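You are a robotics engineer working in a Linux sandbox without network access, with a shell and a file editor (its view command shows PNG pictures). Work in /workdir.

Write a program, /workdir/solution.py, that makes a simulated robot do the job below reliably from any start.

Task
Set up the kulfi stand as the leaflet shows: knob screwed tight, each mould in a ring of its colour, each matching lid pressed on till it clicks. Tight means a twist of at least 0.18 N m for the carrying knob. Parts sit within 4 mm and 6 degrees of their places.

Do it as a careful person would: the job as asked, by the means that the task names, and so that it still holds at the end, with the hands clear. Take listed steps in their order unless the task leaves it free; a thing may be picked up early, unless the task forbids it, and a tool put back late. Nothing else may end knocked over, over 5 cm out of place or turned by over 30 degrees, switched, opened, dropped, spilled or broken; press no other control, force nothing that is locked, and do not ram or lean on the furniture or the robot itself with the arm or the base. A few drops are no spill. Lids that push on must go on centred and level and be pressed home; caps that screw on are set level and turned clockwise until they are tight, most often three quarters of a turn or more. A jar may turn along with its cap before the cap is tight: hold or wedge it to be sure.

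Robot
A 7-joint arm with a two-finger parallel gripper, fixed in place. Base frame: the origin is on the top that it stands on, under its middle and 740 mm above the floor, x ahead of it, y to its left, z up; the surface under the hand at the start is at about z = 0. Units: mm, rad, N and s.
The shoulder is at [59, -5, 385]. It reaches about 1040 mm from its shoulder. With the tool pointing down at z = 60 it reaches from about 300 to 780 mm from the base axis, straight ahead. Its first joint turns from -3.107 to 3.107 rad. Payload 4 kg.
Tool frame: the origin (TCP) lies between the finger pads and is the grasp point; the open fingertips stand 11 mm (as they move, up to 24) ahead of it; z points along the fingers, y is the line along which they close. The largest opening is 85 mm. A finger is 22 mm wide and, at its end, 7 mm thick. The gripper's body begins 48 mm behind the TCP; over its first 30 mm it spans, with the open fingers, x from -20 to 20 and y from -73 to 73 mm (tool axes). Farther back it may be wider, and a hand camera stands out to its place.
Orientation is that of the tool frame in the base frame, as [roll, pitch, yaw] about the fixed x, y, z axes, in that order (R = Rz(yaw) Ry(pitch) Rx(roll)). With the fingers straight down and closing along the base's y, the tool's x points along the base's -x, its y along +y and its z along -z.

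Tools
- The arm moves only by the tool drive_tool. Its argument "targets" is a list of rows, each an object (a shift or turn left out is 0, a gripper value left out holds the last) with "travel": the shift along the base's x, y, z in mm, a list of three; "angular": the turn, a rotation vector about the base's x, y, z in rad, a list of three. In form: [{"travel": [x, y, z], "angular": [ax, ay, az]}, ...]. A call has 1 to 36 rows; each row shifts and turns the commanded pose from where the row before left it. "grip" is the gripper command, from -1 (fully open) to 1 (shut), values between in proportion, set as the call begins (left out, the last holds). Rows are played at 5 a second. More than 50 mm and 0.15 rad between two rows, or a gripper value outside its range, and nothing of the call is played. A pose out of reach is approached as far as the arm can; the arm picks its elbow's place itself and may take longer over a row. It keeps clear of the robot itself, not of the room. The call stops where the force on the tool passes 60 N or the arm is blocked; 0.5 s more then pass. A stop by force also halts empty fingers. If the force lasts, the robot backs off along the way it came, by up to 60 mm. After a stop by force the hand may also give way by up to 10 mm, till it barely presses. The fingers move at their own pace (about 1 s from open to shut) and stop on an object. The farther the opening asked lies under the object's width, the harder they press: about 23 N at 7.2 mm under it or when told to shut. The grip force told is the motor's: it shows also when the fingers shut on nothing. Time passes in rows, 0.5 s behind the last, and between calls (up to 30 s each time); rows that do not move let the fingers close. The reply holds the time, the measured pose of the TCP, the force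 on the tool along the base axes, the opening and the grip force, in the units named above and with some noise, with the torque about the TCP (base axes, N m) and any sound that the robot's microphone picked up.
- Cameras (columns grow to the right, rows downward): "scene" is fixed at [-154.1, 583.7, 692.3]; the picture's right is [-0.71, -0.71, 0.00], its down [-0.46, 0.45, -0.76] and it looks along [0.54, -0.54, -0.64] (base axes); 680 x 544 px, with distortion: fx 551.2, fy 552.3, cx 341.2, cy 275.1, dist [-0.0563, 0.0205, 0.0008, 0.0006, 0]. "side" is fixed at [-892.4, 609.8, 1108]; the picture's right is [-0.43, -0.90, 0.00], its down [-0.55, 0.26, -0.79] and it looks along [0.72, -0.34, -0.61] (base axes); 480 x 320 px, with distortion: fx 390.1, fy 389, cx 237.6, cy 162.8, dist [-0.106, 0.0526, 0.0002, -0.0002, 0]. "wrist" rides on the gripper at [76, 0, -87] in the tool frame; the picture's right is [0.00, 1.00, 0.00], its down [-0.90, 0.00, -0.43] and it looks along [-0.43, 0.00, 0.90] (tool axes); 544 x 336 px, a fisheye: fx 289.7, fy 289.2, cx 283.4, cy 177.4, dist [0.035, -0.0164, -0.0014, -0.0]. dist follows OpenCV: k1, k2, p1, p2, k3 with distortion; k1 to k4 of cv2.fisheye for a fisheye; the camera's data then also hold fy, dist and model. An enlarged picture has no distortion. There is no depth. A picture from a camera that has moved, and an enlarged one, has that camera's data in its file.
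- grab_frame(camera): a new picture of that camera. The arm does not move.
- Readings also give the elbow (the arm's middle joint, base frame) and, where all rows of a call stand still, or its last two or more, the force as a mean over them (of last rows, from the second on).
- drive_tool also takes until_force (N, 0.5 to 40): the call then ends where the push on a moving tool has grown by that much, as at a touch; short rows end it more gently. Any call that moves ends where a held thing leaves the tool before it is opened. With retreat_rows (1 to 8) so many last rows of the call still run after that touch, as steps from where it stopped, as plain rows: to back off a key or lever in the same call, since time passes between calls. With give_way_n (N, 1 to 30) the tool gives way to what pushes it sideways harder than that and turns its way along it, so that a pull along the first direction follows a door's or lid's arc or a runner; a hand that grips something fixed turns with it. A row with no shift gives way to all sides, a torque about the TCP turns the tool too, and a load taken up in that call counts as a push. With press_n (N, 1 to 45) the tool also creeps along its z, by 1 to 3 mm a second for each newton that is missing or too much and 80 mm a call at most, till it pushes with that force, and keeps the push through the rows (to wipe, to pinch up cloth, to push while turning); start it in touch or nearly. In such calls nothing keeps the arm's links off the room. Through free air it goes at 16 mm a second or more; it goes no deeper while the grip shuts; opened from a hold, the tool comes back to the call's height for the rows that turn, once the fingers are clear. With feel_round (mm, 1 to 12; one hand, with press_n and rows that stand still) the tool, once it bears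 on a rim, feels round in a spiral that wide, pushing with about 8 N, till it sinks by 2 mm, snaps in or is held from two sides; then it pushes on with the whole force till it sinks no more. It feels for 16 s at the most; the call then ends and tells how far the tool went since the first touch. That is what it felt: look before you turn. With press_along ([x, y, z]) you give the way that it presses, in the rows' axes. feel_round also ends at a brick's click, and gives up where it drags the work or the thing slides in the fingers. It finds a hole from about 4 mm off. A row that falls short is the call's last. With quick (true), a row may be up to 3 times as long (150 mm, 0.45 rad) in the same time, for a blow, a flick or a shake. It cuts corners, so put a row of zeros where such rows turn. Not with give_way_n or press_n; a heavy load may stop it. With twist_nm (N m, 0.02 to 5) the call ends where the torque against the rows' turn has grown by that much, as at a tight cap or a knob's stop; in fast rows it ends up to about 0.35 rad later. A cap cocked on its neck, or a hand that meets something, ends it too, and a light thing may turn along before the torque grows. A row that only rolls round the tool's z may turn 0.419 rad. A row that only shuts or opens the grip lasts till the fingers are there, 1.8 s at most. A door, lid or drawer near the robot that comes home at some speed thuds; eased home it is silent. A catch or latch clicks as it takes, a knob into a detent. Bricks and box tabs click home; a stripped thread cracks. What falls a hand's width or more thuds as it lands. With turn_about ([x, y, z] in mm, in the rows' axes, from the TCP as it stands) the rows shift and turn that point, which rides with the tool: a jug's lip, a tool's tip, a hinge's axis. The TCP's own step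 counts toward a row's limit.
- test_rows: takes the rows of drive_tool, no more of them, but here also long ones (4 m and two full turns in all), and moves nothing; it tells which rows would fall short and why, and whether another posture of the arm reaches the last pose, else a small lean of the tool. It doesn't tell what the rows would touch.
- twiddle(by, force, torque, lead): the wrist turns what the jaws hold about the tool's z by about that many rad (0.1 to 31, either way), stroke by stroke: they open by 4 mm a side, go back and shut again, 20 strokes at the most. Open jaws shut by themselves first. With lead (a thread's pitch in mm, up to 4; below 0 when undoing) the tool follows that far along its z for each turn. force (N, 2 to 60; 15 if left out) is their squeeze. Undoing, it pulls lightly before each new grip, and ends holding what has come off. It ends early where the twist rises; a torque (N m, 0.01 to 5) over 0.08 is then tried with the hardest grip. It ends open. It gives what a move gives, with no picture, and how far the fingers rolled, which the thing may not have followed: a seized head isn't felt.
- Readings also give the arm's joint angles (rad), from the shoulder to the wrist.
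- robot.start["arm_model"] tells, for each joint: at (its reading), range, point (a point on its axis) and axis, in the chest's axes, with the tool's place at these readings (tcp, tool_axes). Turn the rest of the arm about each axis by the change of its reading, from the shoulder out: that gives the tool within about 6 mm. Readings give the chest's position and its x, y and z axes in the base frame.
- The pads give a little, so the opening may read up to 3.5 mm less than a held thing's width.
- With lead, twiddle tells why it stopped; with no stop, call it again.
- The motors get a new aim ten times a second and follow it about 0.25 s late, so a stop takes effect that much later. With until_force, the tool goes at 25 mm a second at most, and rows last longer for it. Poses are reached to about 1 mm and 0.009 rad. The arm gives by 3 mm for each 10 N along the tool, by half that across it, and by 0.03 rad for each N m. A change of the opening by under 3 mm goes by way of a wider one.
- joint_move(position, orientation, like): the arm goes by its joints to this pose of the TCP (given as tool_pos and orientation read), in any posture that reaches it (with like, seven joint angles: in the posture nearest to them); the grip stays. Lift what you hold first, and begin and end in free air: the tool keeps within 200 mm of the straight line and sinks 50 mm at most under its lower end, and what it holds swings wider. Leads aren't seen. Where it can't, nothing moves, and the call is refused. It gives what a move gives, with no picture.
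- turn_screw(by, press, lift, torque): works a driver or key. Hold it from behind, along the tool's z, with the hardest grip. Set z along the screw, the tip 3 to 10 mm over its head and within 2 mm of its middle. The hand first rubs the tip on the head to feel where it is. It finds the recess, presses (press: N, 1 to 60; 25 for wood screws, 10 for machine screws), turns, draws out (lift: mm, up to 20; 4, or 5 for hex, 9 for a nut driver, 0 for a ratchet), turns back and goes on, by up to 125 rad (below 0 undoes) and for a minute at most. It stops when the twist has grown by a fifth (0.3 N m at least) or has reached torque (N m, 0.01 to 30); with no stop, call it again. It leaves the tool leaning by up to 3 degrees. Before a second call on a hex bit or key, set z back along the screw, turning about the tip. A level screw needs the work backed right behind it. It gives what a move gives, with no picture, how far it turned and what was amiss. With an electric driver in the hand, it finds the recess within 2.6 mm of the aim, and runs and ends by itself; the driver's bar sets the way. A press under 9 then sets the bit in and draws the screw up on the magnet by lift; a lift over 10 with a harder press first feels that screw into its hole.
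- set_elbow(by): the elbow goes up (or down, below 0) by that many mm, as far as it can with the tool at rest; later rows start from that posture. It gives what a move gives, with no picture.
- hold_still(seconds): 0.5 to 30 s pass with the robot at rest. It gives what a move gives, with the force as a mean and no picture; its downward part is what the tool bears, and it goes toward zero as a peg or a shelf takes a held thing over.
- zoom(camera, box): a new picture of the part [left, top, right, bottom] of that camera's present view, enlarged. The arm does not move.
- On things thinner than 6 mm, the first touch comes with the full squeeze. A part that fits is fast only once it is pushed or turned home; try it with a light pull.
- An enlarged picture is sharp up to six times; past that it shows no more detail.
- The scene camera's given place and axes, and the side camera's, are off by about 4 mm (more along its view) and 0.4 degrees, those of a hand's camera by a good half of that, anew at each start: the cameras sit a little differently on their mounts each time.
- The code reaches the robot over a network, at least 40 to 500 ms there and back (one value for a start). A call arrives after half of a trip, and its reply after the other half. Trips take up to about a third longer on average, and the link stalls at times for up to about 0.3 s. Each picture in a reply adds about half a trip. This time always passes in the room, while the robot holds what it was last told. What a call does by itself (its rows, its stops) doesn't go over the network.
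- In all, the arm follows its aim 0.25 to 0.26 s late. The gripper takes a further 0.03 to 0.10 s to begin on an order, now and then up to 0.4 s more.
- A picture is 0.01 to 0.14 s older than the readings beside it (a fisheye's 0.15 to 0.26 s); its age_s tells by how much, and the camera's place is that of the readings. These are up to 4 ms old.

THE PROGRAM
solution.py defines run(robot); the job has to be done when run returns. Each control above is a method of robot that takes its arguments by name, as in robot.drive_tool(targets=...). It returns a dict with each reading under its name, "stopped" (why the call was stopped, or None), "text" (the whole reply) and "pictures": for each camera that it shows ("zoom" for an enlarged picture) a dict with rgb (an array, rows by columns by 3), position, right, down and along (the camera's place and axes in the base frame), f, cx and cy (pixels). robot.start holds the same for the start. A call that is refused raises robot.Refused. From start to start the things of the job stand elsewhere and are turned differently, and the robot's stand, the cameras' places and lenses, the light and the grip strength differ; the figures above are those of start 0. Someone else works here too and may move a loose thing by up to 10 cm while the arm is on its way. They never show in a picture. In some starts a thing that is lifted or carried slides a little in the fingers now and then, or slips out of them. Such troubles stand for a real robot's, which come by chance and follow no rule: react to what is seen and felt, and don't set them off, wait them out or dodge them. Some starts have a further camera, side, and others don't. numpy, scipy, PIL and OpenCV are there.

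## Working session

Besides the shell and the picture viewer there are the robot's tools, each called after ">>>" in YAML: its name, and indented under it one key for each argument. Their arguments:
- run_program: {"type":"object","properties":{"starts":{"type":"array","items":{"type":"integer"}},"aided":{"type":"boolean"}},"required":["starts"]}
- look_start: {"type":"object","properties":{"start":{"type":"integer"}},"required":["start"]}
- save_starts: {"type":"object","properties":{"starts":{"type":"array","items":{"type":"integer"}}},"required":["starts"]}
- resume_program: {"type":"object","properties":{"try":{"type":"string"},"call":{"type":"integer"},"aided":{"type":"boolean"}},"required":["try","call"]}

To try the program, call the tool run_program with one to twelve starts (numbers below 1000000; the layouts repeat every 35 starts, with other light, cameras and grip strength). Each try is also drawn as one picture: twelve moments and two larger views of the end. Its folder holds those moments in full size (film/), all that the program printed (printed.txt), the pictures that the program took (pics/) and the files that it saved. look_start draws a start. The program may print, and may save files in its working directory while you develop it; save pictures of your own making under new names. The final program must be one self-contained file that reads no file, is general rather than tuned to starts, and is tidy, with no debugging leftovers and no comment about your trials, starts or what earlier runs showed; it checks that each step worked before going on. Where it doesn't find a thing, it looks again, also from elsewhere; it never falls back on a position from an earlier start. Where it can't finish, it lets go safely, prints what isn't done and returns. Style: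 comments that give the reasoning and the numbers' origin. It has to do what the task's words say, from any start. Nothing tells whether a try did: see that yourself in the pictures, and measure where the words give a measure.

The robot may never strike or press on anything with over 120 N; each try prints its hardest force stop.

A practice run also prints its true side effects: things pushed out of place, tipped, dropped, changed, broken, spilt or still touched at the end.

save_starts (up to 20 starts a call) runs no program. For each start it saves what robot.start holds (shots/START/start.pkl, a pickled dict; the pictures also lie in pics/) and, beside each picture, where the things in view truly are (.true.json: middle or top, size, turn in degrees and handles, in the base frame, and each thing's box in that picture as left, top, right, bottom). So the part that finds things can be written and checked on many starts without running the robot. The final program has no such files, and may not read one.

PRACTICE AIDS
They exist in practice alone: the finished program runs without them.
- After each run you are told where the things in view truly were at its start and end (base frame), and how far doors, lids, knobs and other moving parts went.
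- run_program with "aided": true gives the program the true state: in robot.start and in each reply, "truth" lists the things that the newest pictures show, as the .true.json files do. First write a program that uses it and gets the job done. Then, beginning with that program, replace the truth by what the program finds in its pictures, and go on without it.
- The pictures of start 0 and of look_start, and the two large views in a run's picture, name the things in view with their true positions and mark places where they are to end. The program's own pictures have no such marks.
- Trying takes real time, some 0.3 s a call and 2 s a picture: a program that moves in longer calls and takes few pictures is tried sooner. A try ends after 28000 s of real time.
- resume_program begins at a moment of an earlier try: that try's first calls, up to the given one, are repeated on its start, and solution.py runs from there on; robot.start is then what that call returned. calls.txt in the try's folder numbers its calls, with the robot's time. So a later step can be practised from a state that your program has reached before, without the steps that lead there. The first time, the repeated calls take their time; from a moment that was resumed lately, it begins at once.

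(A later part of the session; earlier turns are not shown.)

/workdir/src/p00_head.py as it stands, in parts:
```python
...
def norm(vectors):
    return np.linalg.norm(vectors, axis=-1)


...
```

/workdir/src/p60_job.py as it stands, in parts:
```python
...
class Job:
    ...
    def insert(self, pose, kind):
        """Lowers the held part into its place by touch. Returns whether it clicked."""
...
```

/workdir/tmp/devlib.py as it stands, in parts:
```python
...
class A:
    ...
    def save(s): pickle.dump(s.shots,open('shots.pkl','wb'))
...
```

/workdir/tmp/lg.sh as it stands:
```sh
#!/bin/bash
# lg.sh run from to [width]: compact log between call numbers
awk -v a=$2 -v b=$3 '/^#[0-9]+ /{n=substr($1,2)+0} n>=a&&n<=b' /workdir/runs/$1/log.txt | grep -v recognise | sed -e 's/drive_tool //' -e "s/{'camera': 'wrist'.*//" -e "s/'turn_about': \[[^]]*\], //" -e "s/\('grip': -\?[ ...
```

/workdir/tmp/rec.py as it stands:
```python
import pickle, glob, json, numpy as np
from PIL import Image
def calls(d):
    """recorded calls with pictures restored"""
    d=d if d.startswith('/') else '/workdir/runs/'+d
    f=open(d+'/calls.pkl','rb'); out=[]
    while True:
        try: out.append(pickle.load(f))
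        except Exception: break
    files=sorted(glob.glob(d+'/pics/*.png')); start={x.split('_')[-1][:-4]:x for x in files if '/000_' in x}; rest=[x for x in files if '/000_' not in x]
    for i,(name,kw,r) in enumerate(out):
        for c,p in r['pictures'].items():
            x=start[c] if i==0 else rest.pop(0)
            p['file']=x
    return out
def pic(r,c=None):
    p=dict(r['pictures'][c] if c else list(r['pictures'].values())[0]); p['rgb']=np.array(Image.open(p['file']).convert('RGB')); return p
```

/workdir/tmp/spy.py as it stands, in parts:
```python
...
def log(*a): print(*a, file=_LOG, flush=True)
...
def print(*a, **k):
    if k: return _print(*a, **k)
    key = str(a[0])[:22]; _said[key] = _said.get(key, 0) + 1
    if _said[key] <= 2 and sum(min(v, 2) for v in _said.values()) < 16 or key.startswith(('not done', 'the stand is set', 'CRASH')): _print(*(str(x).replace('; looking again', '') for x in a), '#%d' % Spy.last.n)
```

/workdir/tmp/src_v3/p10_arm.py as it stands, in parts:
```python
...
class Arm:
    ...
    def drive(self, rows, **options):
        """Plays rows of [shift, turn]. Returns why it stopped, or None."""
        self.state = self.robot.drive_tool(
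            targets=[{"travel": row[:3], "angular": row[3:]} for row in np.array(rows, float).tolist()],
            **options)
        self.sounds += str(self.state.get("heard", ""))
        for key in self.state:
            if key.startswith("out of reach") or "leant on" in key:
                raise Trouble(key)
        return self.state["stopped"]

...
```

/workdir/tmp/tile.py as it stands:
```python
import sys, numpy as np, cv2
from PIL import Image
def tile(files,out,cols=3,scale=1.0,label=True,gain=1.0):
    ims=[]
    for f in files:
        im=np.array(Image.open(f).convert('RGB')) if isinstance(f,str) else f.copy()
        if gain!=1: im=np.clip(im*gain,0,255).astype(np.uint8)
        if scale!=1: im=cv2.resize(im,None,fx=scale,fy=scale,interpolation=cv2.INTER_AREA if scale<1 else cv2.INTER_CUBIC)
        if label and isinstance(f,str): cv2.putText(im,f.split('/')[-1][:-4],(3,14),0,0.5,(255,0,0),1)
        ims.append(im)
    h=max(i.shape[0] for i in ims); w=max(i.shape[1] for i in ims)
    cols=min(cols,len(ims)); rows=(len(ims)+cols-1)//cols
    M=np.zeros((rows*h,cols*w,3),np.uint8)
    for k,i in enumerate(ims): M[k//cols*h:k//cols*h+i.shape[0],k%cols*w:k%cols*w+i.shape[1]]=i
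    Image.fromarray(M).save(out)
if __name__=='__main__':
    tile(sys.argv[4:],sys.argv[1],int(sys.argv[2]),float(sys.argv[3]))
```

```bash
cd /workdir; tmp/lg.sh 030_start28 44 100 190 | grep -v "^#.*n: 1, d\|   seen" | head -70
```

```text
#44 {until_force: 4, n: 4, d: [0.0, 0.0, -89.0]} t 91.5 [403.6, -46.7, 49.9] F [0.4, -1.4, -0.1] Mz -0.04 w 23.6 stopped in row 4: the force on the tool changed by as much as was asked; the 
   inserted 0.1 
#45 {grip: 0.24, n: 1, } t 92.8 [402.7, -45.8, 49.8] F [0.7, -0.3, 0.2] Mz 0.03 w 32.3  
#46 {n: 6, d: [0.0, 0.0, 112.2]} t 94.9 [403.9, -46.2, 160.3] F [0.3, 1.0, -0.2] Mz -0.03 w 32.3  
#47 zoom 
   stand [404.38 -47.1    0.  ] 15.3 0.87 truth [0.4, -0.1, -0.5, 0.3]
   fitted white spacer [-0.3   0.45 -0.17] [ 0. -0.] 0.87 err [0.0, -0.7, -0.2]
   done white spacer clicked False truth ([0.0, -0.7, -0.2], {centre: [404.0, -46.0, 25.0], yaw: 56.0, tilt: 0, foot_top_z: [7.0, 43.0]})
#48 {grip: -0.03, n: 1, } t 96.9 [403.8, -46.2, 160.2] F [0.2, -0.4, -0.6] Mz -0.03 w 44.3  
pick rack [304.86 154.78   0.  ] merit 27.3 [304.86 154.78  35.01  -1.79   0.  ]
#49 {n: 8, d: [-98.9, 201.0, -35.2]} t 99.5 [303.5, 154.2, 127.4] F [-0.2, 0.0, -0.7] Mz 0.01 w 44.3  
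#50 grab_frame 
#51 {until_force: 6, n: 5, d: [0.0, 2.1, -73.3]} t 104.7 [305.2, 155.7, 52.3] F [0.0, -0.7, -0.5] Mz 0.04 w 44.3  
#54 {grip: 1.0, n: 1, } t 109.2 [302.9, 156.2, 35.7] F [-0.1, 0.7, 0.0] Mz 0.0 w 0.0  
TROUBLE the rack is not between the fingers
#55 {grip: 0.81, n: 1, } t 111.2 [302.9, 156.2, 35.7] F [0.0, -0.2, 0.3] Mz -0.01 w 8.4  
#56 {until_force: 10, n: 4, d: [0.0, 0.0, 100.0]} t 116.1 [303.9, 156.6, 136.0] F [0.2, -0.7, -0.3] Mz 0.02 w 8.4  
#57 {grip: -0.03, n: 1, } t 117.8 [303.9, 156.4, 135.7] F [-0.5, 0.4, -0.4] Mz 0.02 w 44.3  
pick rack [303.53 156.33   0.  ] merit 26.6 [303.53 156.33  35.01  -0.61   0.  ]
#58 {n: 12, d: [-0.4, -0.1, -10.7]} t 121.2 [304.0, 156.1, 125.4] F [-0.2, -0.1, -0.8] Mz -0.03 w 44.3  
#59 grab_frame 
   by edges [0.53 2.5  0.  ] 0.18181818181818182
TROUBLE the rack is not where it was
#60 {until_force: 10, n: 3, d: [0.0, 0.0, 54.6]} t 125.2 [303.0, 157.9, 179.5] F [0.0, 0.3, -0.2] Mz -0.02 w 44.3  
#61 {grip: -1.0, n: 1, } t 126.9 [302.8, 157.5, 180.4] F [-0.2, 1.1, 0.6] Mz 0.0 w 85.4  
#62 {n: 9, d: [0.7, -1.2, 79.6]} t 129.7 [303.6, 155.3, 259.7] F [-0.2, 0.3, 1.0] Mz -0.03 w 85.4  
#63 grab_frame 
#64 {n: 18, d: [-0.1, 1.0, -39.7]} t 135.1 [304.3, 157.3, 220.0] F [-0.1, 0.3, -0.6] Mz 0.0 w 85.4  
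#65 grab_frame 
#66 {n: 18, d: [-0.8, -1.0, 20.0]} t 140.3 [303.1, 155.9, 239.8] F [0.4, -0.3, 0.2] Mz -0.05 w 85.4  
#67 grab_frame 
     guesses [249. 230.  13.] [-0.  0.  1.] 0.79 1059 | [287. 331.  10.] [0. 0. 1.] 0.52 200 | [144. 214.  15.] [ 0.1 -0.   1. ] 0.38 68 | [356. 246.  10.] [0. 0. 1.] 0.38 68 | [181. 314.  1
search rack [303.53 156.33   0.  ] -> (array([248.63, 230.02,  12.82]), array([-0.01,  0.  ,  1.  ]), np.float64(0.7902912621359224), ([-0.4, 0.0, -2.2, -0.0], {centre: [249.0, 230.0, 15.0],
#68 {n: 6, d: [-54.5, 74.1, -53.4]} t 144.6 [248.5, 230.5, 185.3] F [0.0, -0.7, -1.3] Mz -0.03 w 85.4  
#69 zoom 
#70 {n: 18, d: [0.1, -0.5, -38.9]} t 149.7 [248.2, 230.9, 147.1] F [0.4, -0.1, 0.3] Mz -0.03 w 85.4  
#71 zoom 
#72 {n: 18, d: [0.4, -0.9, 19.3]} t 154.9 [248.1, 228.6, 166.8] F [0.1, 1.1, -0.1] Mz -0.01 w 85.4  
#73 zoom 
     guesses [249. 230.  14.] [0. 0. 1.] 0.74 1011 | [249. 230.  14.] [0. 0. 1.] 0.73 1003 |
   close (array([249.18, 229.92,  14.14]), array([0., 0., 1.]), np.float64(0.7352415026833632), ([0.2, -0.1, -0.9, -0.1], {centre: [249.0, 230.0, 15.0], yaw: -21.0, tilt: 0, foot_top_z: [0.0
#74 {grip: -0.03, n: 1, } t 158.1 [248.1, 228.6, 166.9] F [-0.3, -0.5, -0.3] Mz 0.02 w 44.5  
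pick rack [249.2  229.96   0.  ] merit 26.8 [249.2  229.96  35.01  -1.08   0.  ]
#75 {n: 4, d: [1.1, 1.4, -41.9]} t 160.1 [249.1, 229.8, 125.0] F [-0.2, -0.4, -0.3] Mz -0.02 w 44.5  
#76 grab_frame 
#77 {until_force: 6, n: 5, d: [0.6, -0.1, -70.9]} t 165.2 [253.1, 229.1, 53.4] F [-0.4, 0.0, 0.1] Mz -0.02 w 44.5  
#80 {grip: 1.0, n: 1, } t 169.6 [248.7, 230.0, 35.6] F [0.4, -0.7, 0.3] Mz -0.03 w 26.0  
#81 {n: 3, d: [0.0, 0.0, 18.0]} t 171.1 [248.4, 230.3, 54.0] F [-0.5, 0.5, 0.0] Mz 0.0 w 26.0  
place rack [404.38 -47.1   43.  ] merit 23.8 [404.32 -46.37  78.6   -1.49  -0.  ]
#82 {n: 13, d: [155.9, -276.7, 85.6]} t 174.9 [403.8, -46.5, 139.5] F [0.0, 0.7, -0.4] Mz 0.02 w 26.0  
#83 zoom 
   held rack moved [-1.21 -0.42 -0.24] axis [0.16 0.02 0.01] 0.41 err [1.2, -2.4, -0.0, -4.0]
TROUBLE the rack is not to be made out in the hand
#84 {until_force: 10, n: 2, d: [0.0, 0.0, 40.5]} t 182.1 [404.4, -47.7, 179.7] F [0.0, 0.1, -0.7] Mz 0.02 w 26.0  
place rack [404.38 -47.1   43.  ] merit 23.2 [403.71 -46.78  78.6   -0.45  -0.  ]
#85 {n: 11, d: [-0.7, 0.9, -40.1]} t 185.3 [403.4, -46.2, 139.2] F [0.4, -0.1, -0.2] Mz 0.01 w 26.0  
#86 zoom 
   held rack moved [-1.14 -0.3  -0.22] axis [0.15 0.   0.01] 0.38 err [3.1, -0.7, -0.3, -2.4]
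TROUBLE the rack is not to be made out in the hand
#87 {until_force: 10, n: 2, d: [0.0, 0.0, 40.8]} t 192.7 [403.0, -45.8, 180.1] F [0.0, 0.1, -0.6] Mz 0.01 w 26.0  
place rack [404.38 -47.1   43.  ] merit 23.2 [403.77 -47.52  78.6    0.6   -0.  ]
#88 {n: 11, d: [0.8, -1.7, -40.5]} t 195.8 [403.4, -47.1, 138.2] F [0.7, 0.0, -0.4] Mz -0.01 w 26.0  
#89 zoom 
   held rack moved [-4.63 -0.22 -0.28] axis [ 0.16 -0.04  0.01] 0.37 err [-1.3, -0.3, -0.3, 5.7]
TROUBLE the rack is not to be made out in the hand
#90 {until_force: 10, n: 2, d: [0.0, 0.0, 41.8]} t 203.0 [404.2, -46.5, 181.2] F [-0.1, -0.1, -0.1] Mz 0.01 w 26.0  
set down rack 0 [305.63 129.21  -6.  ] 26.935217909367505 [304.93 128.97  35.6    0.33  -0.  ]
#91 {n: 12, d: [-99.3, 175.5, -125.6]} t 206.6 [303.7, 130.1, 55.3] F [-0.2, -0.2, -0.2] Mz -0.02 w 26.0  
#92 {until_force: 3, n: 2, d: [0.0, 0.0, -40.0]} t 208.7 [303.4, 129.8, 36.0] F [0.1, 0.1, 0.6] Mz 0.0 w 26.0 stopped in row 2: the force on the tool changed by as much as was asked; the com
#93 {grip: 0.19, n: 1, } t 210.0 [303.4, 129.8, 35.9] F [0.1, -0.1, -0.4] Mz -0.01 w 34.2  
```

```bash
cd /workdir && grep -n "play\|tight\|peck\|inserted\|done .*mould\|fitted .*mould\|TROUBLE" runs/030_start28/log.txt | sed -n 8,75p | cut -c1-230
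```

```text
203:TROUBLE the rack is not to be made out in the hand
209:TROUBLE the rack is not to be made out in the hand
237:   inserted -0.0 
270:   inserted 0.9 
343:   tight [-0.09, 0.15, 0.11, 0.17, 0.16, 0.23, 0.32, 0.36]
356:   play 9.0 11.8 0.652 | 11.3 11.8 0.707 | 11.3 11.8 0.709 | 11.3 11.8 0.710 | 13.6 11.8 0.644 | 13.6 11.8 0.646 | ([0.3, 0.1, -0.5, 0.6], {'centre': [406.0, -48.0, 44.0], 'yaw': -49.0, 'tilt': 0, 'foot_top_z': [0.0, 87.0]}) (
382:   inserted -0.1 
387:   fitted green mould [ 0.14 -0.57 -1.03] [0. 0.] 0.82 err [0.3, -0.6, -1.0]
388:   done green mould clicked False truth ([0.3, -0.6, -1.0], {'centre': [426.0, 11.0, 47.0], 'yaw': -1.0, 'tilt': 0, 'foot_top_z': [7.0, 87.0]})
414:   inserted -0.1 
419:   fitted green mould [ 0.19 -0.11 -1.42] [0.01 0.  ] 0.75 err [0.7, -0.7, -1.4]
420:   done green mould clicked False truth ([0.7, -0.7, -1.4], {'centre': [386.0, -107.0, 47.0], 'yaw': -71.0, 'tilt': 0, 'foot_top_z': [7.0, 87.0]})
447:   inserted 0.0 
452:   fitted pink mould [-0.19 -0.1  -1.27] [0.01 0.  ] 0.62 err [0.0, 0.0, -1.3]
453:   done pink mould clicked False truth ([0.0, 0.0, -1.3], {'centre': [345.0, -61.0, 47.0], 'yaw': 92.0, 'tilt': 0, 'foot_top_z': [7.0, 87.0]})
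483:   inserted -0.2 
488:   fitted yellow mould [-0.17 -0.18  0.02] [-0.   -0.01] 0.86 err [0.4, -0.6, 0.0]
489:   done yellow mould clicked False truth ([0.4, -0.6, 0.0], {'centre': [447.0, -94.0, 47.0], 'yaw': 155.0, 'tilt': 0, 'foot_top_z': [7.0, 87.0]})
513:   inserted -0.1 
518:   fitted pink mould [-0.18  0.08 -0.3 ] [-0.   -0.01] 0.85 err [0.5, 0.0, -0.3]
519:   done pink mould clicked False truth ([0.5, 0.0, -0.3], {'centre': [466.0, -35.0, 47.0], 'yaw': -90.0, 'tilt': 0, 'foot_top_z': [7.0, 87.0]})
544:   inserted 0.1 
549:   fitted yellow mould [-0.13 -0.23  0.01] [0.01 0.  ] 0.72 err [0.1, -0.3, 0.0]
550:   done yellow mould clicked False truth ([0.1, -0.3, 0.0], {'centre': [365.0, -2.0, 47.0], 'yaw': -163.0, 'tilt': 0, 'foot_top_z': [7.0, 87.0]})
558:   fitted green mould [ 0.49 -0.31 -0.01] [0. 0.] 0.75 err [0.5, -0.7, -0.0]
559:   fitted green mould [ 0.2  -0.15 -0.11] [ 0. -0.] 0.77 err [1.3, -0.1, -0.1]
560:   fitted pink mould [ 0.26 -0.13 -0.09] [ 0. -0.] 0.82 err [1.0, -0.0, -0.1]
561:   fitted yellow mould [-0.52  0.36  0.23] [ 0.   -0.01] 0.74 err [0.1, -0.1, 0.2]
562:   fitted pink mould [-0.99  0.1  -0.01] [-0.01  0.  ] 0.74 err [0.2, -0.1, -0.0]
563:   fitted yellow mould [ 0.32 -0.64  0.02] [ 0. -0.] 0.76 err [0.4, -0.6, 0.0]
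579:   fitted green mould [ 0.31  0.11 -0.01] [0.01 0.  ] 0.71 err [0.7, 0.1, -0.0]
587:   inserted 0.3 snap
609:   fitted yellow mould [-0.18 -0.62 -0.  ] [-0.    0.02] 0.63 err [0.8, -0.0, -0.0]
612:   inserted 0.1 snap
635:   fitted green mould [ 0.07  0.85 -0.01] [0.02 0.  ] 0.80 err [0.5, 0.2, -0.0]
642:   inserted -5.4 
643:TROUBLE the green lid did not go home
650:   fitted green mould [ 0.3  -0.24 -0.01] [-0. -0.] 0.67 err [0.5, 0.2, -0.0]
654:   inserted -1.2 snap
676:   fitted yellow mould [ 0.41 -0.37 -0.  ] [-0.   -0.01] 0.80 err [0.2, -0.6, -0.0]
682:   fitted yellow mould [-0.24 -0.06  0.  ] [-0.  0.] 0.84 err [0.0, -0.5, 0.0]
688:   fitted yellow mould [-0.15 -0.06 -0.  ] [-0.  0.] 0.84 err [-0.0, -0.4, -0.0]
695:   inserted -10.7 
707:TROUBLE the yellow lid does not click
745:   fitted pink mould [-0.1   0.68  0.  ] [-0.   -0.01] 0.80 err [0.4, 0.2, 0.0]
755:   inserted -0.5 snap
775:TROUBLE stopped in row 8: the held thing left the tool; the commanded pose is now the measured one
795:TROUBLE the pink lid is not near [ 716. -166.]
831:   fitted pink mould [ 0.24 -0.3  -0.01] [0. 0.] 0.76 err [0.3, 0.0, -0.0]
835:   inserted 0.1 snap
876:TROUBLE the yellow lid is not near [599. -56.]
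897:TROUBLE the yellow lid is not near [740.  11.]
917:TROUBLE the yellow lid is not near [377. -93.]
940:TROUBLE there is no room to grip the yellow lid
960:TROUBLE the yellow lid is not near [425. -89.]
984:TROUBLE there is no room to grip the yellow lid
1004:TROUBLE the yellow lid is not near [ 432. -106.]
1058:TROUBLE the yellow lid is not near [ 533. -253.]
1144:TROUBLE the yellow lid is not near [ 428. -267.]
```

```bash
cd /workdir && sed -n '624,745p' runs/030_start28/log.txt | grep -v recognise | sed -e 's/drive_tool //' -e "s/{'camera': 'wrist'.*//" -e "s/'//g" -e "s/ q \[[^]]*\]//" -e "s/; the commanded pose is now the measured one//" -e "s/the force on the tool changed by as much as was asked/FORCE/" | cut -c1-190
```

```text
   seen green lid [ 258.08 -194.31    0.  ] shift 1.0 err [0.1, -0.3, -0.5]
#363 {until_force: 6, n: 5, d: [-0.4, 1.1, -83.8]} t 786.5 [257.6, -194.7, 41.1] F [0.5, 0.5, 0.1] Mz 0.02 w 64.0  
#364 {until_force: 6, n: 1, d: [0.5, 0.4, -16.6]} t 788.0 [257.6, -194.1, 24.2] F [0.1, -1.5, 0.5] Mz -0.03 w 64.0  
#365 {grip: 1.0, n: 1, d: [0.0, 0.0, 0.0]} t 790.0 [257.8, -194.2, 24.3] F [0.0, -0.2, -0.4] Mz 0.01 w 45.7  
#366 {n: 3, d: [0.0, 0.0, 18.0]} t 791.5 [257.0, -194.1, 42.3] F [-0.1, 0.3, -0.7] Mz 0.02 w 45.7  
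place green lid [425.57  11.53  77.  ] merit 12.6 [425.65  11.61 101.3    0.82   0.  ]
#367 {n: 13, d: [151.5, 187.5, 128.0]} t 795.4 [409.2, -7.3, 168.6] F [-0.3, 0.9, -0.1] Mz 0.0 w 45.7  
#368 zoom 
   held green lid moved [0.07 0.32 0.04] axis [-0.01  0.    0.  ] 0.98 err [0.4, 0.3, -0.2]
   stand [406.43 -47.72   0.  ] 11.1 0.61 truth [0.4, 0.3, -0.5, 0.1]
   fitted green mould [ 0.07  0.85 -0.01] [0.02 0.  ] 0.80 err [0.5, 0.2, -0.0]
#369 {until_force: 6, n: 7, d: [17.4, 18.2, -54.3]} t 801.0 [426.2, 11.1, 115.2] F [-1.3, 0.4, -0.2] Mz -0.03 w 45.7  
#370 {n: 1, d: [0.2, -0.1, -0.6]} t 802.1 [427.2, 12.2, 114.2] F [0.5, -0.7, -0.3] Mz -0.01 w 45.7  
#371 {n: 1, d: [-0.5, -0.9, 0.1]} t 803.2 [426.1, 11.2, 115.5] F [-0.5, -1.1, -0.3] Mz 0.0 w 45.7  
#372 {n: 1, d: [0.3, -0.2, -0.8]} t 804.2 [427.1, 10.6, 114.2] F [-0.4, -0.6, -0.2] Mz 0.0 w 45.7  
#373 {n: 1, d: [-0.4, 0.2, 0.1]} t 805.5 [426.7, 10.8, 114.7] F [0.0, -0.8, -0.5] Mz -0.01 w 45.7  
#374 {until_force: 4, n: 1, d: [0.0, 0.0, -19.4]} t 807.3 [426.9, 10.6, 95.9] F [-0.3, -0.1, 0.8] Mz -0.02 w 45.7  
   inserted -5.4 
TROUBLE the green lid did not go home
#375 {until_force: 10, n: 4, d: [0.0, 0.0, 84.1]} t 811.7 [426.2, 9.8, 179.8] F [0.9, -0.2, 0.7] Mz 0.0 w 45.7  
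place green lid [426.61  10.48  77.  ] merit 6.5 [426.82  10.88 101.33   0.29  -0.01]
#376 {n: 7, d: [-23.3, -6.1, -9.5]} t 814.0 [403.8, 3.7, 170.3] F [0.1, 0.0, 0.0] Mz -0.02 w 45.7  
#377 zoom 
   held green lid moved [-0.88 -0.23 -4.81] axis [ 0.02 -0.   -0.  ] 0.90 err [-0.2, -0.7, -1.7]
   stand [406.26 -47.45   0.  ] 11.0 0.61 truth [0.3, 0.6, -0.5, 0.0]
   fitted green mould [ 0.3  -0.24 -0.01] [-0. -0.] 0.67 err [0.5, 0.2, -0.0]
#378 {until_force: 6, n: 7, d: [23.5, 7.1, -60.8]} t 820.0 [427.7, 11.1, 107.8] F [0.7, 0.2, 0.2] Mz 0.01 w 45.7  
#379 {n: 1, d: [-0.2, -0.2, 1.2]} t 821.2 [427.7, 11.1, 109.1] F [-0.5, 0.8, -0.5] Mz 0.0 w 45.7  
#380 {until_force: 4, n: 1, d: [0.0, 0.0, -18.6]} t 823.2 [426.7, 10.3, 95.3] F [-1.3, 1.1, 0.0] Mz 0.0 w 45.7 stopped in row 1: FORCE; the commanded pose now lies on the rows line, as far a
   inserted -1.2 snap
#381 {grip: -0.19999999999999996, n: 1, d: [0.0, 0.0, 0.0]} t 824.5 [427.6, 10.1, 95.4] F [-0.2, 0.4, -0.8] Mz 0.0 w 50.6  
#382 {n: 5, d: [0.0, 0.0, 69.6]} t 826.3 [428.2, 11.3, 166.9] F [0.0, 0.3, 0.1] Mz 0.0 w 50.6  
#383 zoom 
   stand [406.02 -47.48   0.  ] 11.2 0.62 truth [0.0, 0.5, -0.5, 0.2]
   fitted green lid [-1.31  0.13  0.23] [ 0.   -0.01] 0.90 err [-0.2, -0.3, -0.3]
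   done green lid clicked True truth ([-0.2, -0.3, -0.3], {centre: [425.0, 11.0, 84.0], yaw: 169.0, tilt: 0, foot_top_z: [77.0, 90.0]})
#384 {grip: -0.5058823529411764, n: 1, d: [0.0, 0.0, 0.0]} t 828.7 [428.0, 11.3, 166.6] F [0.3, 0.0, 0.4] Mz -0.02 w 64.0  
pick yellow lid [ 431.05 -289.85    0.  ] merit 22.2 [ 431.05 -289.85   24.47    0.25    0.  ]
#385 {n: 12, d: [3.1, -301.2, -41.6]} t 832.1 [428.6, -290.8, 124.8] F [-0.9, -0.3, -0.2] Mz 0.01 w 64.0  
#386 grab_frame 
   seen yellow lid [ 431.64 -290.44    0.  ] shift 0.8 err [0.6, 0.6, -0.5]
#387 {until_force: 6, n: 5, d: [3.0, 0.4, -85.3]} t 837.5 [431.4, -290.0, 37.8] F [1.0, -0.6, -0.2] Mz 0.01 w 64.0  
#388 {until_force: 6, n: 1, d: [0.2, -0.4, -13.3]} t 839.0 [431.7, -290.2, 25.0] F [-0.2, -0.4, 0.4] Mz 0.02 w 64.0  
#389 {grip: 1.0, n: 1, d: [0.0, 0.0, 0.0]} t 841.0 [431.7, -290.2, 25.4] F [-0.6, 0.5, 0.5] Mz 0.0 w 45.6  
#390 {n: 3, d: [0.0, 0.0, 18.0]} t 842.5 [432.7, -289.9, 42.2] F [0.1, 0.6, -0.1] Mz 0.0 w 45.6  
place yellow lid [447.05 -93.96  77.  ] merit 12.7 [447.17 -93.99 102.4   -0.24   0.  ]
#391 {n: 9, d: [-9.8, 201.8, 129.2]} t 845.4 [423.1, -87.7, 172.2] F [0.4, -0.5, -0.6] Mz -0.03 w 45.6  
#392 zoom 
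   held yellow lid moved [ 2.82  1.1  -0.37] axis [-0.33 -0.    0.05] 0.59 err [0.3, -2.9, -45.7]
   stand [405.6  -48.21   0.  ] 11.7 0.60 truth [-0.4, -0.2, -0.5, 0.7]
   fitted yellow mould [ 0.41 -0.37 -0.  ] [-0.   -0.01] 0.80 err [0.2, -0.6, -0.0]
place yellow lid [446.91 -94.59  77.  ] merit 10.7 [451.71 -97.66 101.54  -0.76  -0.33]
#393 {n: 8, d: [10.5, 7.3, -1.7]} t 849.4 [435.3, -80.2, 170.6] F [-0.3, 1.0, -0.2] Mz -0.01 w 45.9  
#394 zoom 
   held yellow lid moved [-1.68 -2.57  0.44] axis [ 0.17 -0.01 -0.04] 0.54 err [-10.1, 9.0, -43.5]
   stand [405.73 -47.96   0.  ] 11.5 0.57 truth [-0.3, 0.0, -0.5, 0.5]
   fitted yellow mould [-0.24 -0.06  0.  ] [-0.  0.] 0.84 err [0.0, -0.5, 0.0]
place yellow lid [446.88 -94.44  77.  ] merit 12.8 [448.36 -97.35 102.31  -0.63  -0.15]
#395 {n: 5, d: [-7.1, -2.4, 0.7]} t 852.9 [427.5, -82.6, 171.7] F [-0.4, 0.0, -0.3] Mz -0.04 w 46.5  
#396 zoom 
   held yellow lid moved [-0.02 -1.12  0.01] axis [ 0.02 -0.   -0.  ] 0.61 err [-4.2, 4.3, -45.1]
   stand [405.56 -48.04   0.  ] 11.8 0.62 truth [-0.4, -0.0, -0.5, 0.8]
   fitted yellow mould [-0.15 -0.06 -0.  ] [-0.  0.] 0.84 err [-0.0, -0.4, -0.0]
#397 {until_force: 6, n: 7, d: [19.9, -15.2, -56.3]} t 858.8 [446.6, -97.6, 116.2] F [-0.3, 0.2, -0.2] Mz -0.03 w 46.5  
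#398 {n: 1, d: [0.6, -0.0, -0.6]} t 859.9 [447.6, -97.2, 115.1] F [-0.8, 0.1, -0.2] Mz -0.03 w 46.5  
#399 {until_force: 4, n: 1, d: [0.0, 0.0, -18.7]} t 861.7 [448.2, -97.8, 105.6] F [0.1, -0.7, -0.1] Mz 0.01 w 47.1 stopped in row 1: FORCE; the commanded pose now lies on the rows line, as f
   feel at 3.2
#400 {press_n: 10, feel_round: 4, press_along: [0, 0, -1], n: 3, d: [0.0, 0.0, 0.0]} t 879.7 [455.6, -91.3, 92.5] F [0.8, 0.1, 6.0] Mz -0.01 w 48.5  {the tool went since the first touch: [7.
#401 {until_force: 15, n: 1, d: [0.0, 0.0, -8.0]} t 881.5 [455.8, -90.2, 91.7] F [0.8, -0.2, 3.9] Mz 0.0 w 48.2 stopped in row 1: FORCE; the commanded pose now lies on the rows line, as far 
   inserted -10.7 
#402 {grip: -0.19999999999999996, n: 1, d: [0.0, 0.0, 0.0]} t 883.6 [456.2, -89.5, 91.5] F [1.1, 1.5, -0.3] Mz 0.02 w 51.1  
#403 {n: 5, d: [0.0, 0.0, 73.5]} t 885.5 [453.6, -91.7, 164.2] F [-0.3, -0.1, 0.4] Mz -0.01 w 51.5  
#404 zoom 
   stand [406.5  -48.21   0.  ] 11.3 0.54 truth [0.5, -0.2, -0.5, 0.3]
   fitted yellow lid [-0.19 -0.24 -0.91] [-0. -0.] 0.60 err [60.3, 12.0, -1.4]
   done yellow lid clicked False truth ([60.3, 12.0, -1.4], {centre: [387.0, -107.0, 84.0], yaw: 130.0, tilt: 0, foot_top_z: [77.0, 90.0]})
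#405 {grip: 1.0, n: 1, d: [0.0, 0.0, 0.0]} t 888.5 [453.6, -91.7, 164.0] F [-0.2, 0.9, 0.3] Mz 0.0 w 0.0  
#406 {n: 6, d: [-6.1, -3.0, -37.8]} t 891.0 [447.4, -93.6, 125.5] F [-0.2, 0.3, -0.5] Mz 0.0 w 0.0  
#407 {n: 1, d: [0.1, -0.8, 0.5]} t 892.2 [448.4, -94.5, 126.8] F [0.3, -0.2, -0.5] Mz 0.02 w 0.0  
#408 {until_force: 25, n: 1, d: [0.0, 0.0, -24.0]} t 894.2 [449.5, -93.9, 117.7] F [-0.3, -0.1, 2.5] Mz 0.02 w 0.0 stopped in row 1: FORCE; the commanded pose now lies on the rows line, as f
   pressed 3.4636479149832695 
TROUBLE the yellow lid does not click
#409 {grip: 0.8117647058823529, n: 1, d: [0.0, 0.0, 0.0]} t 895.8 [447.7, -93.9, 116.8] F [-0.3, 1.1, 1.0] Mz 0.03 w 8.1  
#410 {until_force: 10, n: 3, d: [0.0, 0.0, 63.2]} t 899.2 [447.4, -94.2, 181.6] F [-0.8, 0.5, 0.3] Mz -0.03 w 8.1  
#411 {grip: -1.0, n: 1, d: [0.0, 0.0, 0.0]} t 901.3 [447.0, -94.0, 181.5] F [-0.3, -0.3, 0.5] Mz -0.01 w 84.9  
#412 {n: 13, d: [0.5, -0.7, 78.5]} t 905.1 [447.6, -96.0, 257.9] F [0.1, 0.8, 0.7] Mz -0.01 w 84.9  
#413 grab_frame 
#414 {n: 18, d: [-0.1, 1.3, -37.9]} t 910.2 [448.1, -92.9, 220.5] F [-0.2, 0.1, 0.0] Mz 0.0 w 84.9  
#415 grab_frame 
#416 {n: 18, d: [-0.6, -1.8, 19.5]} t 915.3 [448.6, -95.3, 240.5] F [-0.2, 0.1, 1.0] Mz 0.01 w 84.9  
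#417 grab_frame 
     stained [507. -79.   6.] 1.43 | [507. -79.  23.] 1.40 | [507. -77.  14.] 1.32 | [513. -79.  23.] 1.30 | [507. -77.  14.] 1.30 | [509. -81.  23.] 1.28 | [513. -73.  23.] 1.26 | [511. -75
     guesses [508. -71.  25.] [0.4 0.9 0.1] 0.48 69 | [ 434. -113.   61.] [0.4 0.9 0.1] 0.47 49 | [503. -76.  30.] [-0.8  0.5  0. ] 0.43 41 | [507. -77.  25.] [-0.   1.  -0.2] 0.40 35 | [ 43
search yellow lid [447.49 -94.75  77.  ] -> (array([508.24, -70.71,  25.49]), array([0.44, 0.9 , 0.07]), np.float64(0.4794952681388013), ([-2.8, 6.3, 18.5], {centre: [511.0, -77.0, 7.0], yaw
#418 {n: 5, d: [59.6, 24.6, -47.8]} t 921.1 [507.7, -70.5, 192.2] F [0.0, -0.6, 0.1] Mz -0.01 w 84.9  
#419 zoom 
#420 {n: 18, d: [0.5, -0.2, -39.5]} t 926.3 [507.5, -71.3, 153.9] F [0.2, -0.2, -0.3] Mz -0.01 w 84.9  
#421 zoom 
#422 {n: 18, d: [0.7, 0.6, 18.8]} t 931.5 [507.2, -70.6, 173.1] F [-0.7, -0.7, 0.2] Mz 0.0 w 84.9  
#423 zoom 
     guesses [511. -76.   9.] [-0.   0.1 -1. ] 0.62 138 | [512. -77.   6.] [ 0.  -0.1  1. ] 0.68 112 | [511. -70.  25.] [-0.2 -0.9 -0.3] 0.47 65 | [511. -76.  30.] [0.7 0.7 0.1] 0.44 43 | [5
   close (array([510.71, -75.74,   9.39]), array([-0.05,  0.13, -0.99]), np.float64(0.6191950464396285), ([-0.3, 1.3, 2.4], {centre: [511.0, -77.0, 7.0], yaw: 76.0, tilt: 180, foot_top_z: [0
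#424 {grip: -0.5058823529411764, n: 1, d: [0.0, 0.0, 0.0]} t 936.1 [507.7, -71.6, 173.1] F [-0.7, 0.5, 0.2] Mz -0.02 w 64.5  
pick pink lid [ 610.4 -300.9    0. ] merit 12.3 [ 608.72 -297.1    26.26    1.99   -0.24]
#425 {n: 34, d: [101.0, -225.5, -48.1]} t 944.4 [609.8, -296.3, 123.7] F [0.1, -0.6, 0.9] Mz -0.03 w 64.5  
#426 grab_frame 
   seen pink lid [ 742.24 -175.16    0.  ] shift 1.8 err [-0.8, -1.2, -0.5]
   seen pink lid [ 609.23 -302.45    0.  ] shift 1.9 err [0.2, -0.5, -0.5]
#427 {until_force: 6, n: 5, d: [-2.2, -2.4, -82.4]} t 949.8 [607.7, -299.7, 42.4] F [-0.2, 0.3, 0.2] Mz -0.03 w 64.5  
#428 {until_force: 6, n: 1, d: [-0.1, 1.0, -16.1]} t 951.4 [607.8, -298.2, 25.4] F [-0.1, -0.1, 0.3] Mz -0.02 w 64.5  
#429 {grip: 1.0, n: 1, d: [0.0, 0.0, 0.0]} t 953.6 [607.3, -298.4, 25.9] F [0.1, -0.3, 0.9] Mz -0.01 w 45.6  
#430 {n: 3, d: [0.0, 0.0, 18.0]} t 955.1 [607.0, -298.9, 43.9] F [-0.4, 1.2, -1.0] Mz 0.01 w 45.6  
place pink lid [467.23 -35.75  77.  ] merit 12.6 [471.72 -35.56 102.9    0.04  -0.25]
#431 {n: 22, d: [-160.3, 262.3, 128.0]} t 960.7 [447.2, -36.0, 171.8] F [-0.3, 0.5, -0.3] Mz 0.03 w 45.4  
#432 zoom 
   held pink lid moved [ 0.22  0.21 -3.67] axis [-0.01  0.    0.  ] 0.86 err [-0.2, -0.4, -0.1]
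   stand [406.06 -48.02   0.  ] 11.4 0.55 truth [0.1, -0.0, -0.5, 0.4]
   fitted pink mould [-0.1   0.68  0.  ] [-0.   -0.01] 0.80 err [0.4, 0.2, 0.0]
```

```bash
cd /workdir && cat > tmp/sh2.py <<'E'
# sh2.py run n1 n2 ... : shows the pictures of these log calls side by side
import sys; sys.path.insert(0,'/workdir/tmp')
from lib import *
from PIL import Image
d=sys.argv[1]; C=calls(d); ims=[]
for n in map(int,sys.argv[2:]):
    im=pic(C[n][2])['rgb']; im=np.clip(im*(150/np.percentile(im,70)),0,255).astype(np.uint8)
    s=440/im.shape[0]; ims.append(cv2.resize(im,None,fx=s,fy=s,interpolation=cv2.INTER_CUBIC)[:440])
rows=[]; row=[]
for im in ims:
    if sum(i.shape[1] for i in row)+im.shape[1]>1500: rows.append(row); row=[]
    row.append(im)
rows.append(row); W=max(sum(i.shape[1] for i in r) for r in rows)
Image.fromarray(np.vstack([np.pad(np.hstack(r),((0,0),(0,W-sum(i.shape[1] for i in r)),(0,0))) for r in rows])).save('/workdir/tmp/v.png')
E
python3 tmp/sh2.py 030_start28 392 394 396 404 83 89
```

```text
(no output)
```

View /workdir/tmp/v.png

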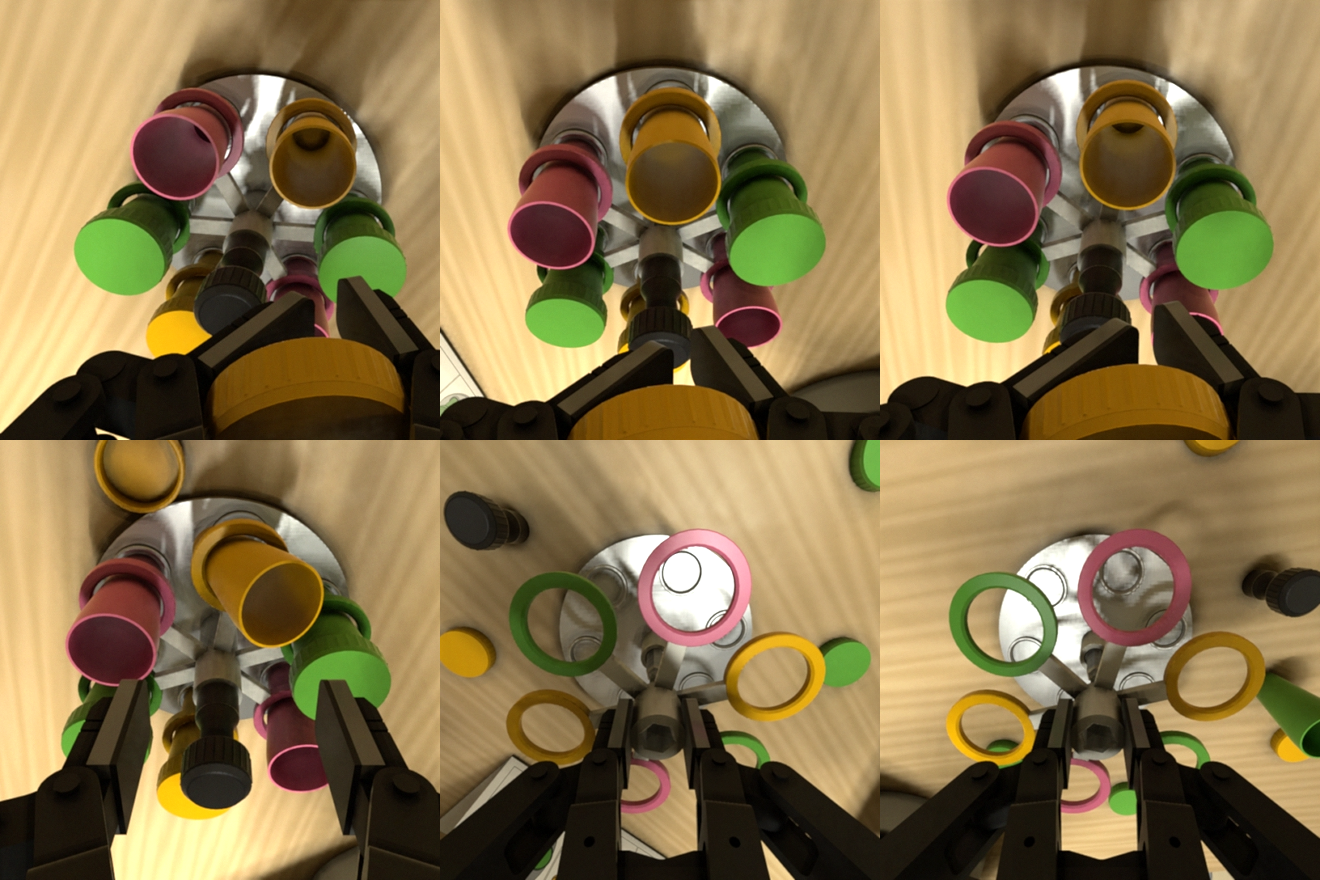

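```bash
cd /workdir && cat > tmp/a17.py <<'E'
import re,glob,numpy as np,collections
S=collections.defaultdict(list)
for f in sorted(glob.glob('runs/0[23][0-9]_*/log.txt')):
    if f<'runs/024': continue
    L=open(f).read()
    for m in re.finditer(r'#(\d+) zoom.*\n   held (.*?) moved \[(.*?)\] axis \[(.*?)\] (\S+) err (.*)',L):
        k=m[2].split()[-1]; mv=np.array(m[3].split(),float); ax=np.array(m[4].split(),float); s=float(m[5]); S[k].append(s)
        try: e=np.array(eval(m[6]))[:3]
        except: e=np.zeros(3)
        if np.linalg.norm(mv)>3 or abs(ax[0])>.08 or s<.6 or np.linalg.norm(e[:2])>2: print(f[5:-8],m[1],k,mv,ax,s,m[6])
for k,v in S.items(): print(k,len(v),np.percentile(v,[0,2,5,10,25,50,90]).round(2))
E
python3 tmp/a17.py
```

```text
024_start0 38 spacer [-0.14 -0.25  0.01] [-0.01  0.    0.  ] 0.79 [-1.7, 1.1, -0.2]
024_start0 206 mould [ 1.42 -0.72  0.01] [-0.01 -0.01  0.  ] 0.78 [0.3, 2.2, -0.1]
024_start0 349 mould [-3.17 -0.4   1.59] [ 0.03  0.   -0.02] 1.0 [-0.7, 0.7, 0.4]
024_start10 61 rack [ 6.66 -0.24 -2.  ] [-0.33  0.    0.1 ] 0.34 [0.0, -0.8, 2.3, 7.5]
024_start10 64 rack [-6.61  0.26 -0.56] [ 0.37 -0.    0.03] 0.35 [-2.7, -1.0, 1.9, 6.0]
024_start10 67 rack [-3.97  0.67  0.06] [ 0.2  0.  -0. ] 0.32 [-2.8, -1.9, 1.6, 7.1]
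024_start13 37 spacer [-2.09 -0.32  3.6 ] [ 0.09  0.01 -0.03] 0.57 [-1.7, 0.2, -2.7]
024_start13 56 rack [-0.25 -0.66  5.13] [ 0.   -0.01  0.  ] 0.65 [-0.3, 1.2, -1.2, -0.5]
024_start13 244 mould [ 2.77  0.07 -0.72] [-0.02 -0.01  0.01] 0.71 [2.5, 1.6, 0.5]
024_start13 271 lid [-1.59 -0.06  2.71] [0. 0. 0.] 0.88 [-0.4, 1.8, -3.0]
024_start32 55 rack [ 0.1  -0.83  3.66] [0.01 0.03 0.  ] 0.5 [-1.3, 0.8, -3.3, 0.1]
024_start32 230 mould [-1.5  -0.09 -3.49] [ 0.02  0.   -0.  ] 0.78 [-0.1, 0.0, -0.7]
024_start32 322 lid [-2.37 -0.33  9.2 ] [ 0.31  0.   -0.03] 0.48 [-2.0, 0.4, -8.0]
024_start32 351 lid [-1.77  0.22  3.03] [ 0.38  0.   -0.02] 0.42 [0.6, -0.2, -2.7]
024_start32 353 lid [ 1.94 -0.22 -3.42] [-0.39 -0.    0.02] 0.81 [-0.8, 0.5, 0.6]
024_start32 355 lid [-2.21 -0.15  6.16] [ 0.35  0.   -0.03] 0.4 [-0.1, -0.1, -5.0]
024_start32 369 lid [ 3.36 -0.22 12.57] [ 0.01 -0.   -0.  ] 0.39 [-0.1, -0.2, -12.9]
024_start32 375 lid [-0.17 -0.07  0.03] [-0.01  0.01  0.  ] 0.49 [0.2, -0.3, -13.3]
024_start34 70 spacer [ 1.54  0.21 -0.04] [-0.05 -0.    0.  ] 0.78 [1.9, -1.3, 0.2]
024_start34 287 mould [ 1.98  0.16 -0.24] [-0.02  0.    0.  ] 0.8 [1.1, -1.9, 0.1]
024_start34 347 lid [-1.93  0.17  2.41] [ 0. -0.  0.] 0.88 [-0.3, -0.0, -2.4]
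024_start34 382 lid [-4.05 -0.71 -1.62] [0.08 0.01 0.04] 0.95 [0.9, 0.4, -3.7]
026_start10 58 rack [ 3.21  0.59 -0.68] [-0.16 -0.    0.03] 0.33 [3.6, 1.0, 6.5, 8.3]
026_start10 61 rack [-3.24 -0.08  0.15] [ 0.15  0.   -0.01] 0.32 [2.1, -1.5, 6.3, 8.8]
026_start10 65 rack [-6.61 -0.16 -0.3 ] [0.33 0.   0.02] 0.35 [1.0, -0.2, 7.6, 7.7]
026_start10 68 rack [-7.98 -0.43 -0.58] [ 0.39 -0.01  0.03] 0.29 [0.3, 1.0, 7.0, 7.1]
026_start10 71 rack [-8.52  0.46 -0.3 ] [ 0.36 -0.    0.02] 0.33 [-0.7, -0.9, 7.2, 7.4]
026_start10 75 rack [-0.38  0.17  0.03] [-0.03 -0.01  0.  ] 0.33 [2.7, 1.0, 6.4, 9.5]
026_start10 78 rack [-7.54 -0.28 -0.44] [ 0.36 -0.01  0.02] 0.3 [-0.1, 0.6, 7.6, 7.6]
026_start10 81 rack [-7.9   1.04 -0.24] [0.34 0.01 0.02] 0.31 [-1.0, -1.9, 6.7, 7.0]
026_start10 85 rack [-8.04 -0.12 -0.28] [0.35 0.   0.02] 0.35 [0.1, -0.6, 6.7, 8.2]
026_start10 88 rack [-7.86 -0.82 -0.61] [ 0.39 -0.    0.03] 0.31 [-0.1, 1.2, 7.5, 8.0]
026_start10 91 rack [-8.73  0.73 -0.36] [ 0.38 -0.    0.03] 0.33 [-0.7, -0.9, 6.8, 7.6]
026_start5 321 mould [ 0.89 -0.73  0.01] [-0.01  0.    0.  ] 0.84 [1.8, 0.9, -0.0]
027_start1 268 lid [-1.35 -0.22 -4.55] [ 0. -0. -0.] 0.9 [-0.7, -0.4, -0.9]
027_start1 365 lid [-2.34  0.7   3.03] [ 0.01 -0.01 -0.01] 0.77 [-2.8, 1.5, -1.7]
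027_start10 255 mould [ 1.85 -1.01 -0.21] [-0.02  0.01  0.  ] 0.77 [-0.7, 2.2, 0.4]
027_start11 221 mould [ 3.54 -1.42 -0.86] [-0.01  0.01  0.  ] 0.79 [2.6, -0.7, -0.4]
027_start11 261 mould [-0.5  -0.1  -5.32] [ 0.01 -0.    0.01] 0.65 [0.3, 0.6, 2.2]
027_start15 214 mould [ 3.37 -0.88 -0.87] [-0.02  0.01  0.01] 0.72 [-0.7, 2.4, 0.0]
027_start15 316 lid [-1.74 -0.39  2.52] [ 0.01 -0.    0.  ] 0.86 [-1.3, 0.3, -2.6]
027_start15 373 lid [-1.64  0.09  2.71] [ 0.01 -0.   -0.  ] 0.81 [-1.4, -2.2, -2.2]
029_start15 38 spacer [2.2  0.29 0.21] [-0.06 -0.01 -0.01] 0.71 [-0.8, 1.9, -0.5]
029_start15 195 mould [ 3.65  1.35 -0.06] [-0.03 -0.01  0.  ] 0.78 [1.2, -1.0, 0.3]
029_start15 233 mould [3.89 0.01 1.84] [-0.06 -0.01 -0.03] 0.86 [2.2, 0.9, -0.1]
029_start15 332 lid [ 1.84  1.79 -1.01] [-0.34  0.01  0.17] 0.69 [-0.1, -2.1, 0.4]
029_start15 334 lid [-2.05 -1.45  0.87] [ 0.36 -0.01 -0.17] 0.54 [0.2, -0.1, -0.6]
029_start15 347 lid [-0.71 -0.66  0.28] [-0.02  0.01  0.01] 0.56 [0.2, 0.9, 0.2]
029_start18 218 mould [ 1.44 -0.34 -0.7 ] [-0.01  0.01  0.  ] 0.73 [-1.9, 1.4, -0.2]
029_start18 245 mould [ 1.85  0.26 -0.93] [-0.01  0.    0.01] 0.74 [-1.6, -1.5, -0.5]
029_start21 337 lid [-0.67  0.38  0.11] [-0.04  0.01  0.01] 0.96 [1.6, -1.4, -1.9]
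029_start4 245 mould [ 2.72  0.66 -1.06] [-0.03 -0.01  0.01] 0.71 [-0.1, 3.0, -0.3]
029_start4 311 lid [-3.54  0.34  1.  ] [0.45 0.   0.11] 0.84 [-0.1, -0.2, -1.7]
029_start9 215 mould [ 1.56 -0.09 -0.38] [-0.01 -0.    0.  ] 0.83 [2.0, -0.9, 0.5]
030_start12 166 mould [ 1.59 -0.83 -0.02] [-0.02  0.01  0.  ] 0.85 [-1.4, 1.5, 0.5]
030_start12 197 mould [ 1.76 -0.28 -0.17] [-0.01  0.    0.  ] 0.85 [-2.0, 0.7, 0.4]
030_start2 238 mould [-7.58  0.34 -0.12] [0.1  0.   0.04] 0.81 [-3.0, -3.7, -3.1]
030_start28 83 rack [-1.21 -0.42 -0.24] [0.16 0.02 0.01] 0.41 [1.2, -2.4, -0.0, -4.0]
030_start28 86 rack [-1.14 -0.3  -0.22] [0.15 0.   0.01] 0.38 [3.1, -0.7, -0.3, -2.4]
030_start28 89 rack [-4.63 -0.22 -0.28] [ 0.16 -0.04  0.01] 0.37 [-1.3, -0.3, -0.3, 5.7]
030_start28 103 rack [-0.69 -0.63  3.21] [0.08 0.01 0.  ] 0.39 [-0.8, 1.2, -3.2, 2.6]
030_start28 106 rack [ 0.12  1.08 -0.07] [0.1  0.01 0.  ] 0.41 [-2.5, -0.9, -0.1, 3.0]
030_start28 109 rack [ 0.14  1.21 -0.06] [0.09 0.01 0.  ] 0.38 [-2.4, 0.0, 0.3, 3.6]
030_start28 377 lid [-0.88 -0.23 -4.81] [ 0.02 -0.   -0.  ] 0.9 [-0.2, -0.7, -1.7]
030_start28 392 lid [ 2.82  1.1  -0.37] [-0.33 -0.    0.05] 0.59 [0.3, -2.9, -45.7]
030_start28 394 lid [-1.68 -2.57  0.44] [ 0.17 -0.01 -0.04] 0.54 [-10.1, 9.0, -43.5]
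030_start28 396 lid [-0.02 -1.12  0.01] [ 0.02 -0.   -0.  ] 0.61 [-4.2, 4.3, -45.1]
030_start28 432 lid [ 0.22  0.21 -3.67] [-0.01  0.    0.  ] 0.86 [-0.2, -0.4, -0.1]
030_start29 173 mould [ 1.12 -0.5   0.  ] [-0.02  0.    0.  ] 0.8 [0.5, -2.6, 0.1]
030_start29 246 mould [ 3.19  0.12 -0.8 ] [-0.02  0.    0.  ] 0.79 [2.0, -1.4, -0.3]
030_start31 51 rack [1.5  0.02 7.69] [-0.01  0.01  0.  ] 0.78 [0.2, -0.0, -1.3, -0.1]
030_start31 214 mould [-7.65  0.24 -0.36] [ 0.09 -0.    0.04] 0.85 [-0.9, -3.9, -2.3]
030_start31 250 mould [ 1.33  0.03 -0.82] [-0.01  0.    0.01] 0.78 [-0.4, 2.1, 0.4]
030_start31 291 mould [-0.21  3.   -0.09] [ 0.01 -0.04  0.  ] 0.86 [0.2, -0.0, -0.8]
030_start33 228 mould [ 1.27 -0.45  0.03] [-0.01  0.01  0.  ] 0.8 [-0.9, -2.1, 0.2]
spacer 41 [0.57 0.68 0.72 0.77 0.8  0.83 0.93]
rack 56 [0.29 0.3  0.31 0.32 0.36 0.66 0.74]
knob 34 [0.86 0.87 0.89 0.92 0.94 0.97 0.99]
mould 200 [0.65 0.71 0.71 0.73 0.78 0.83 0.9 ]
lid 192 [0.39 0.49 0.65 0.78 0.88 0.95 1.  ]
```

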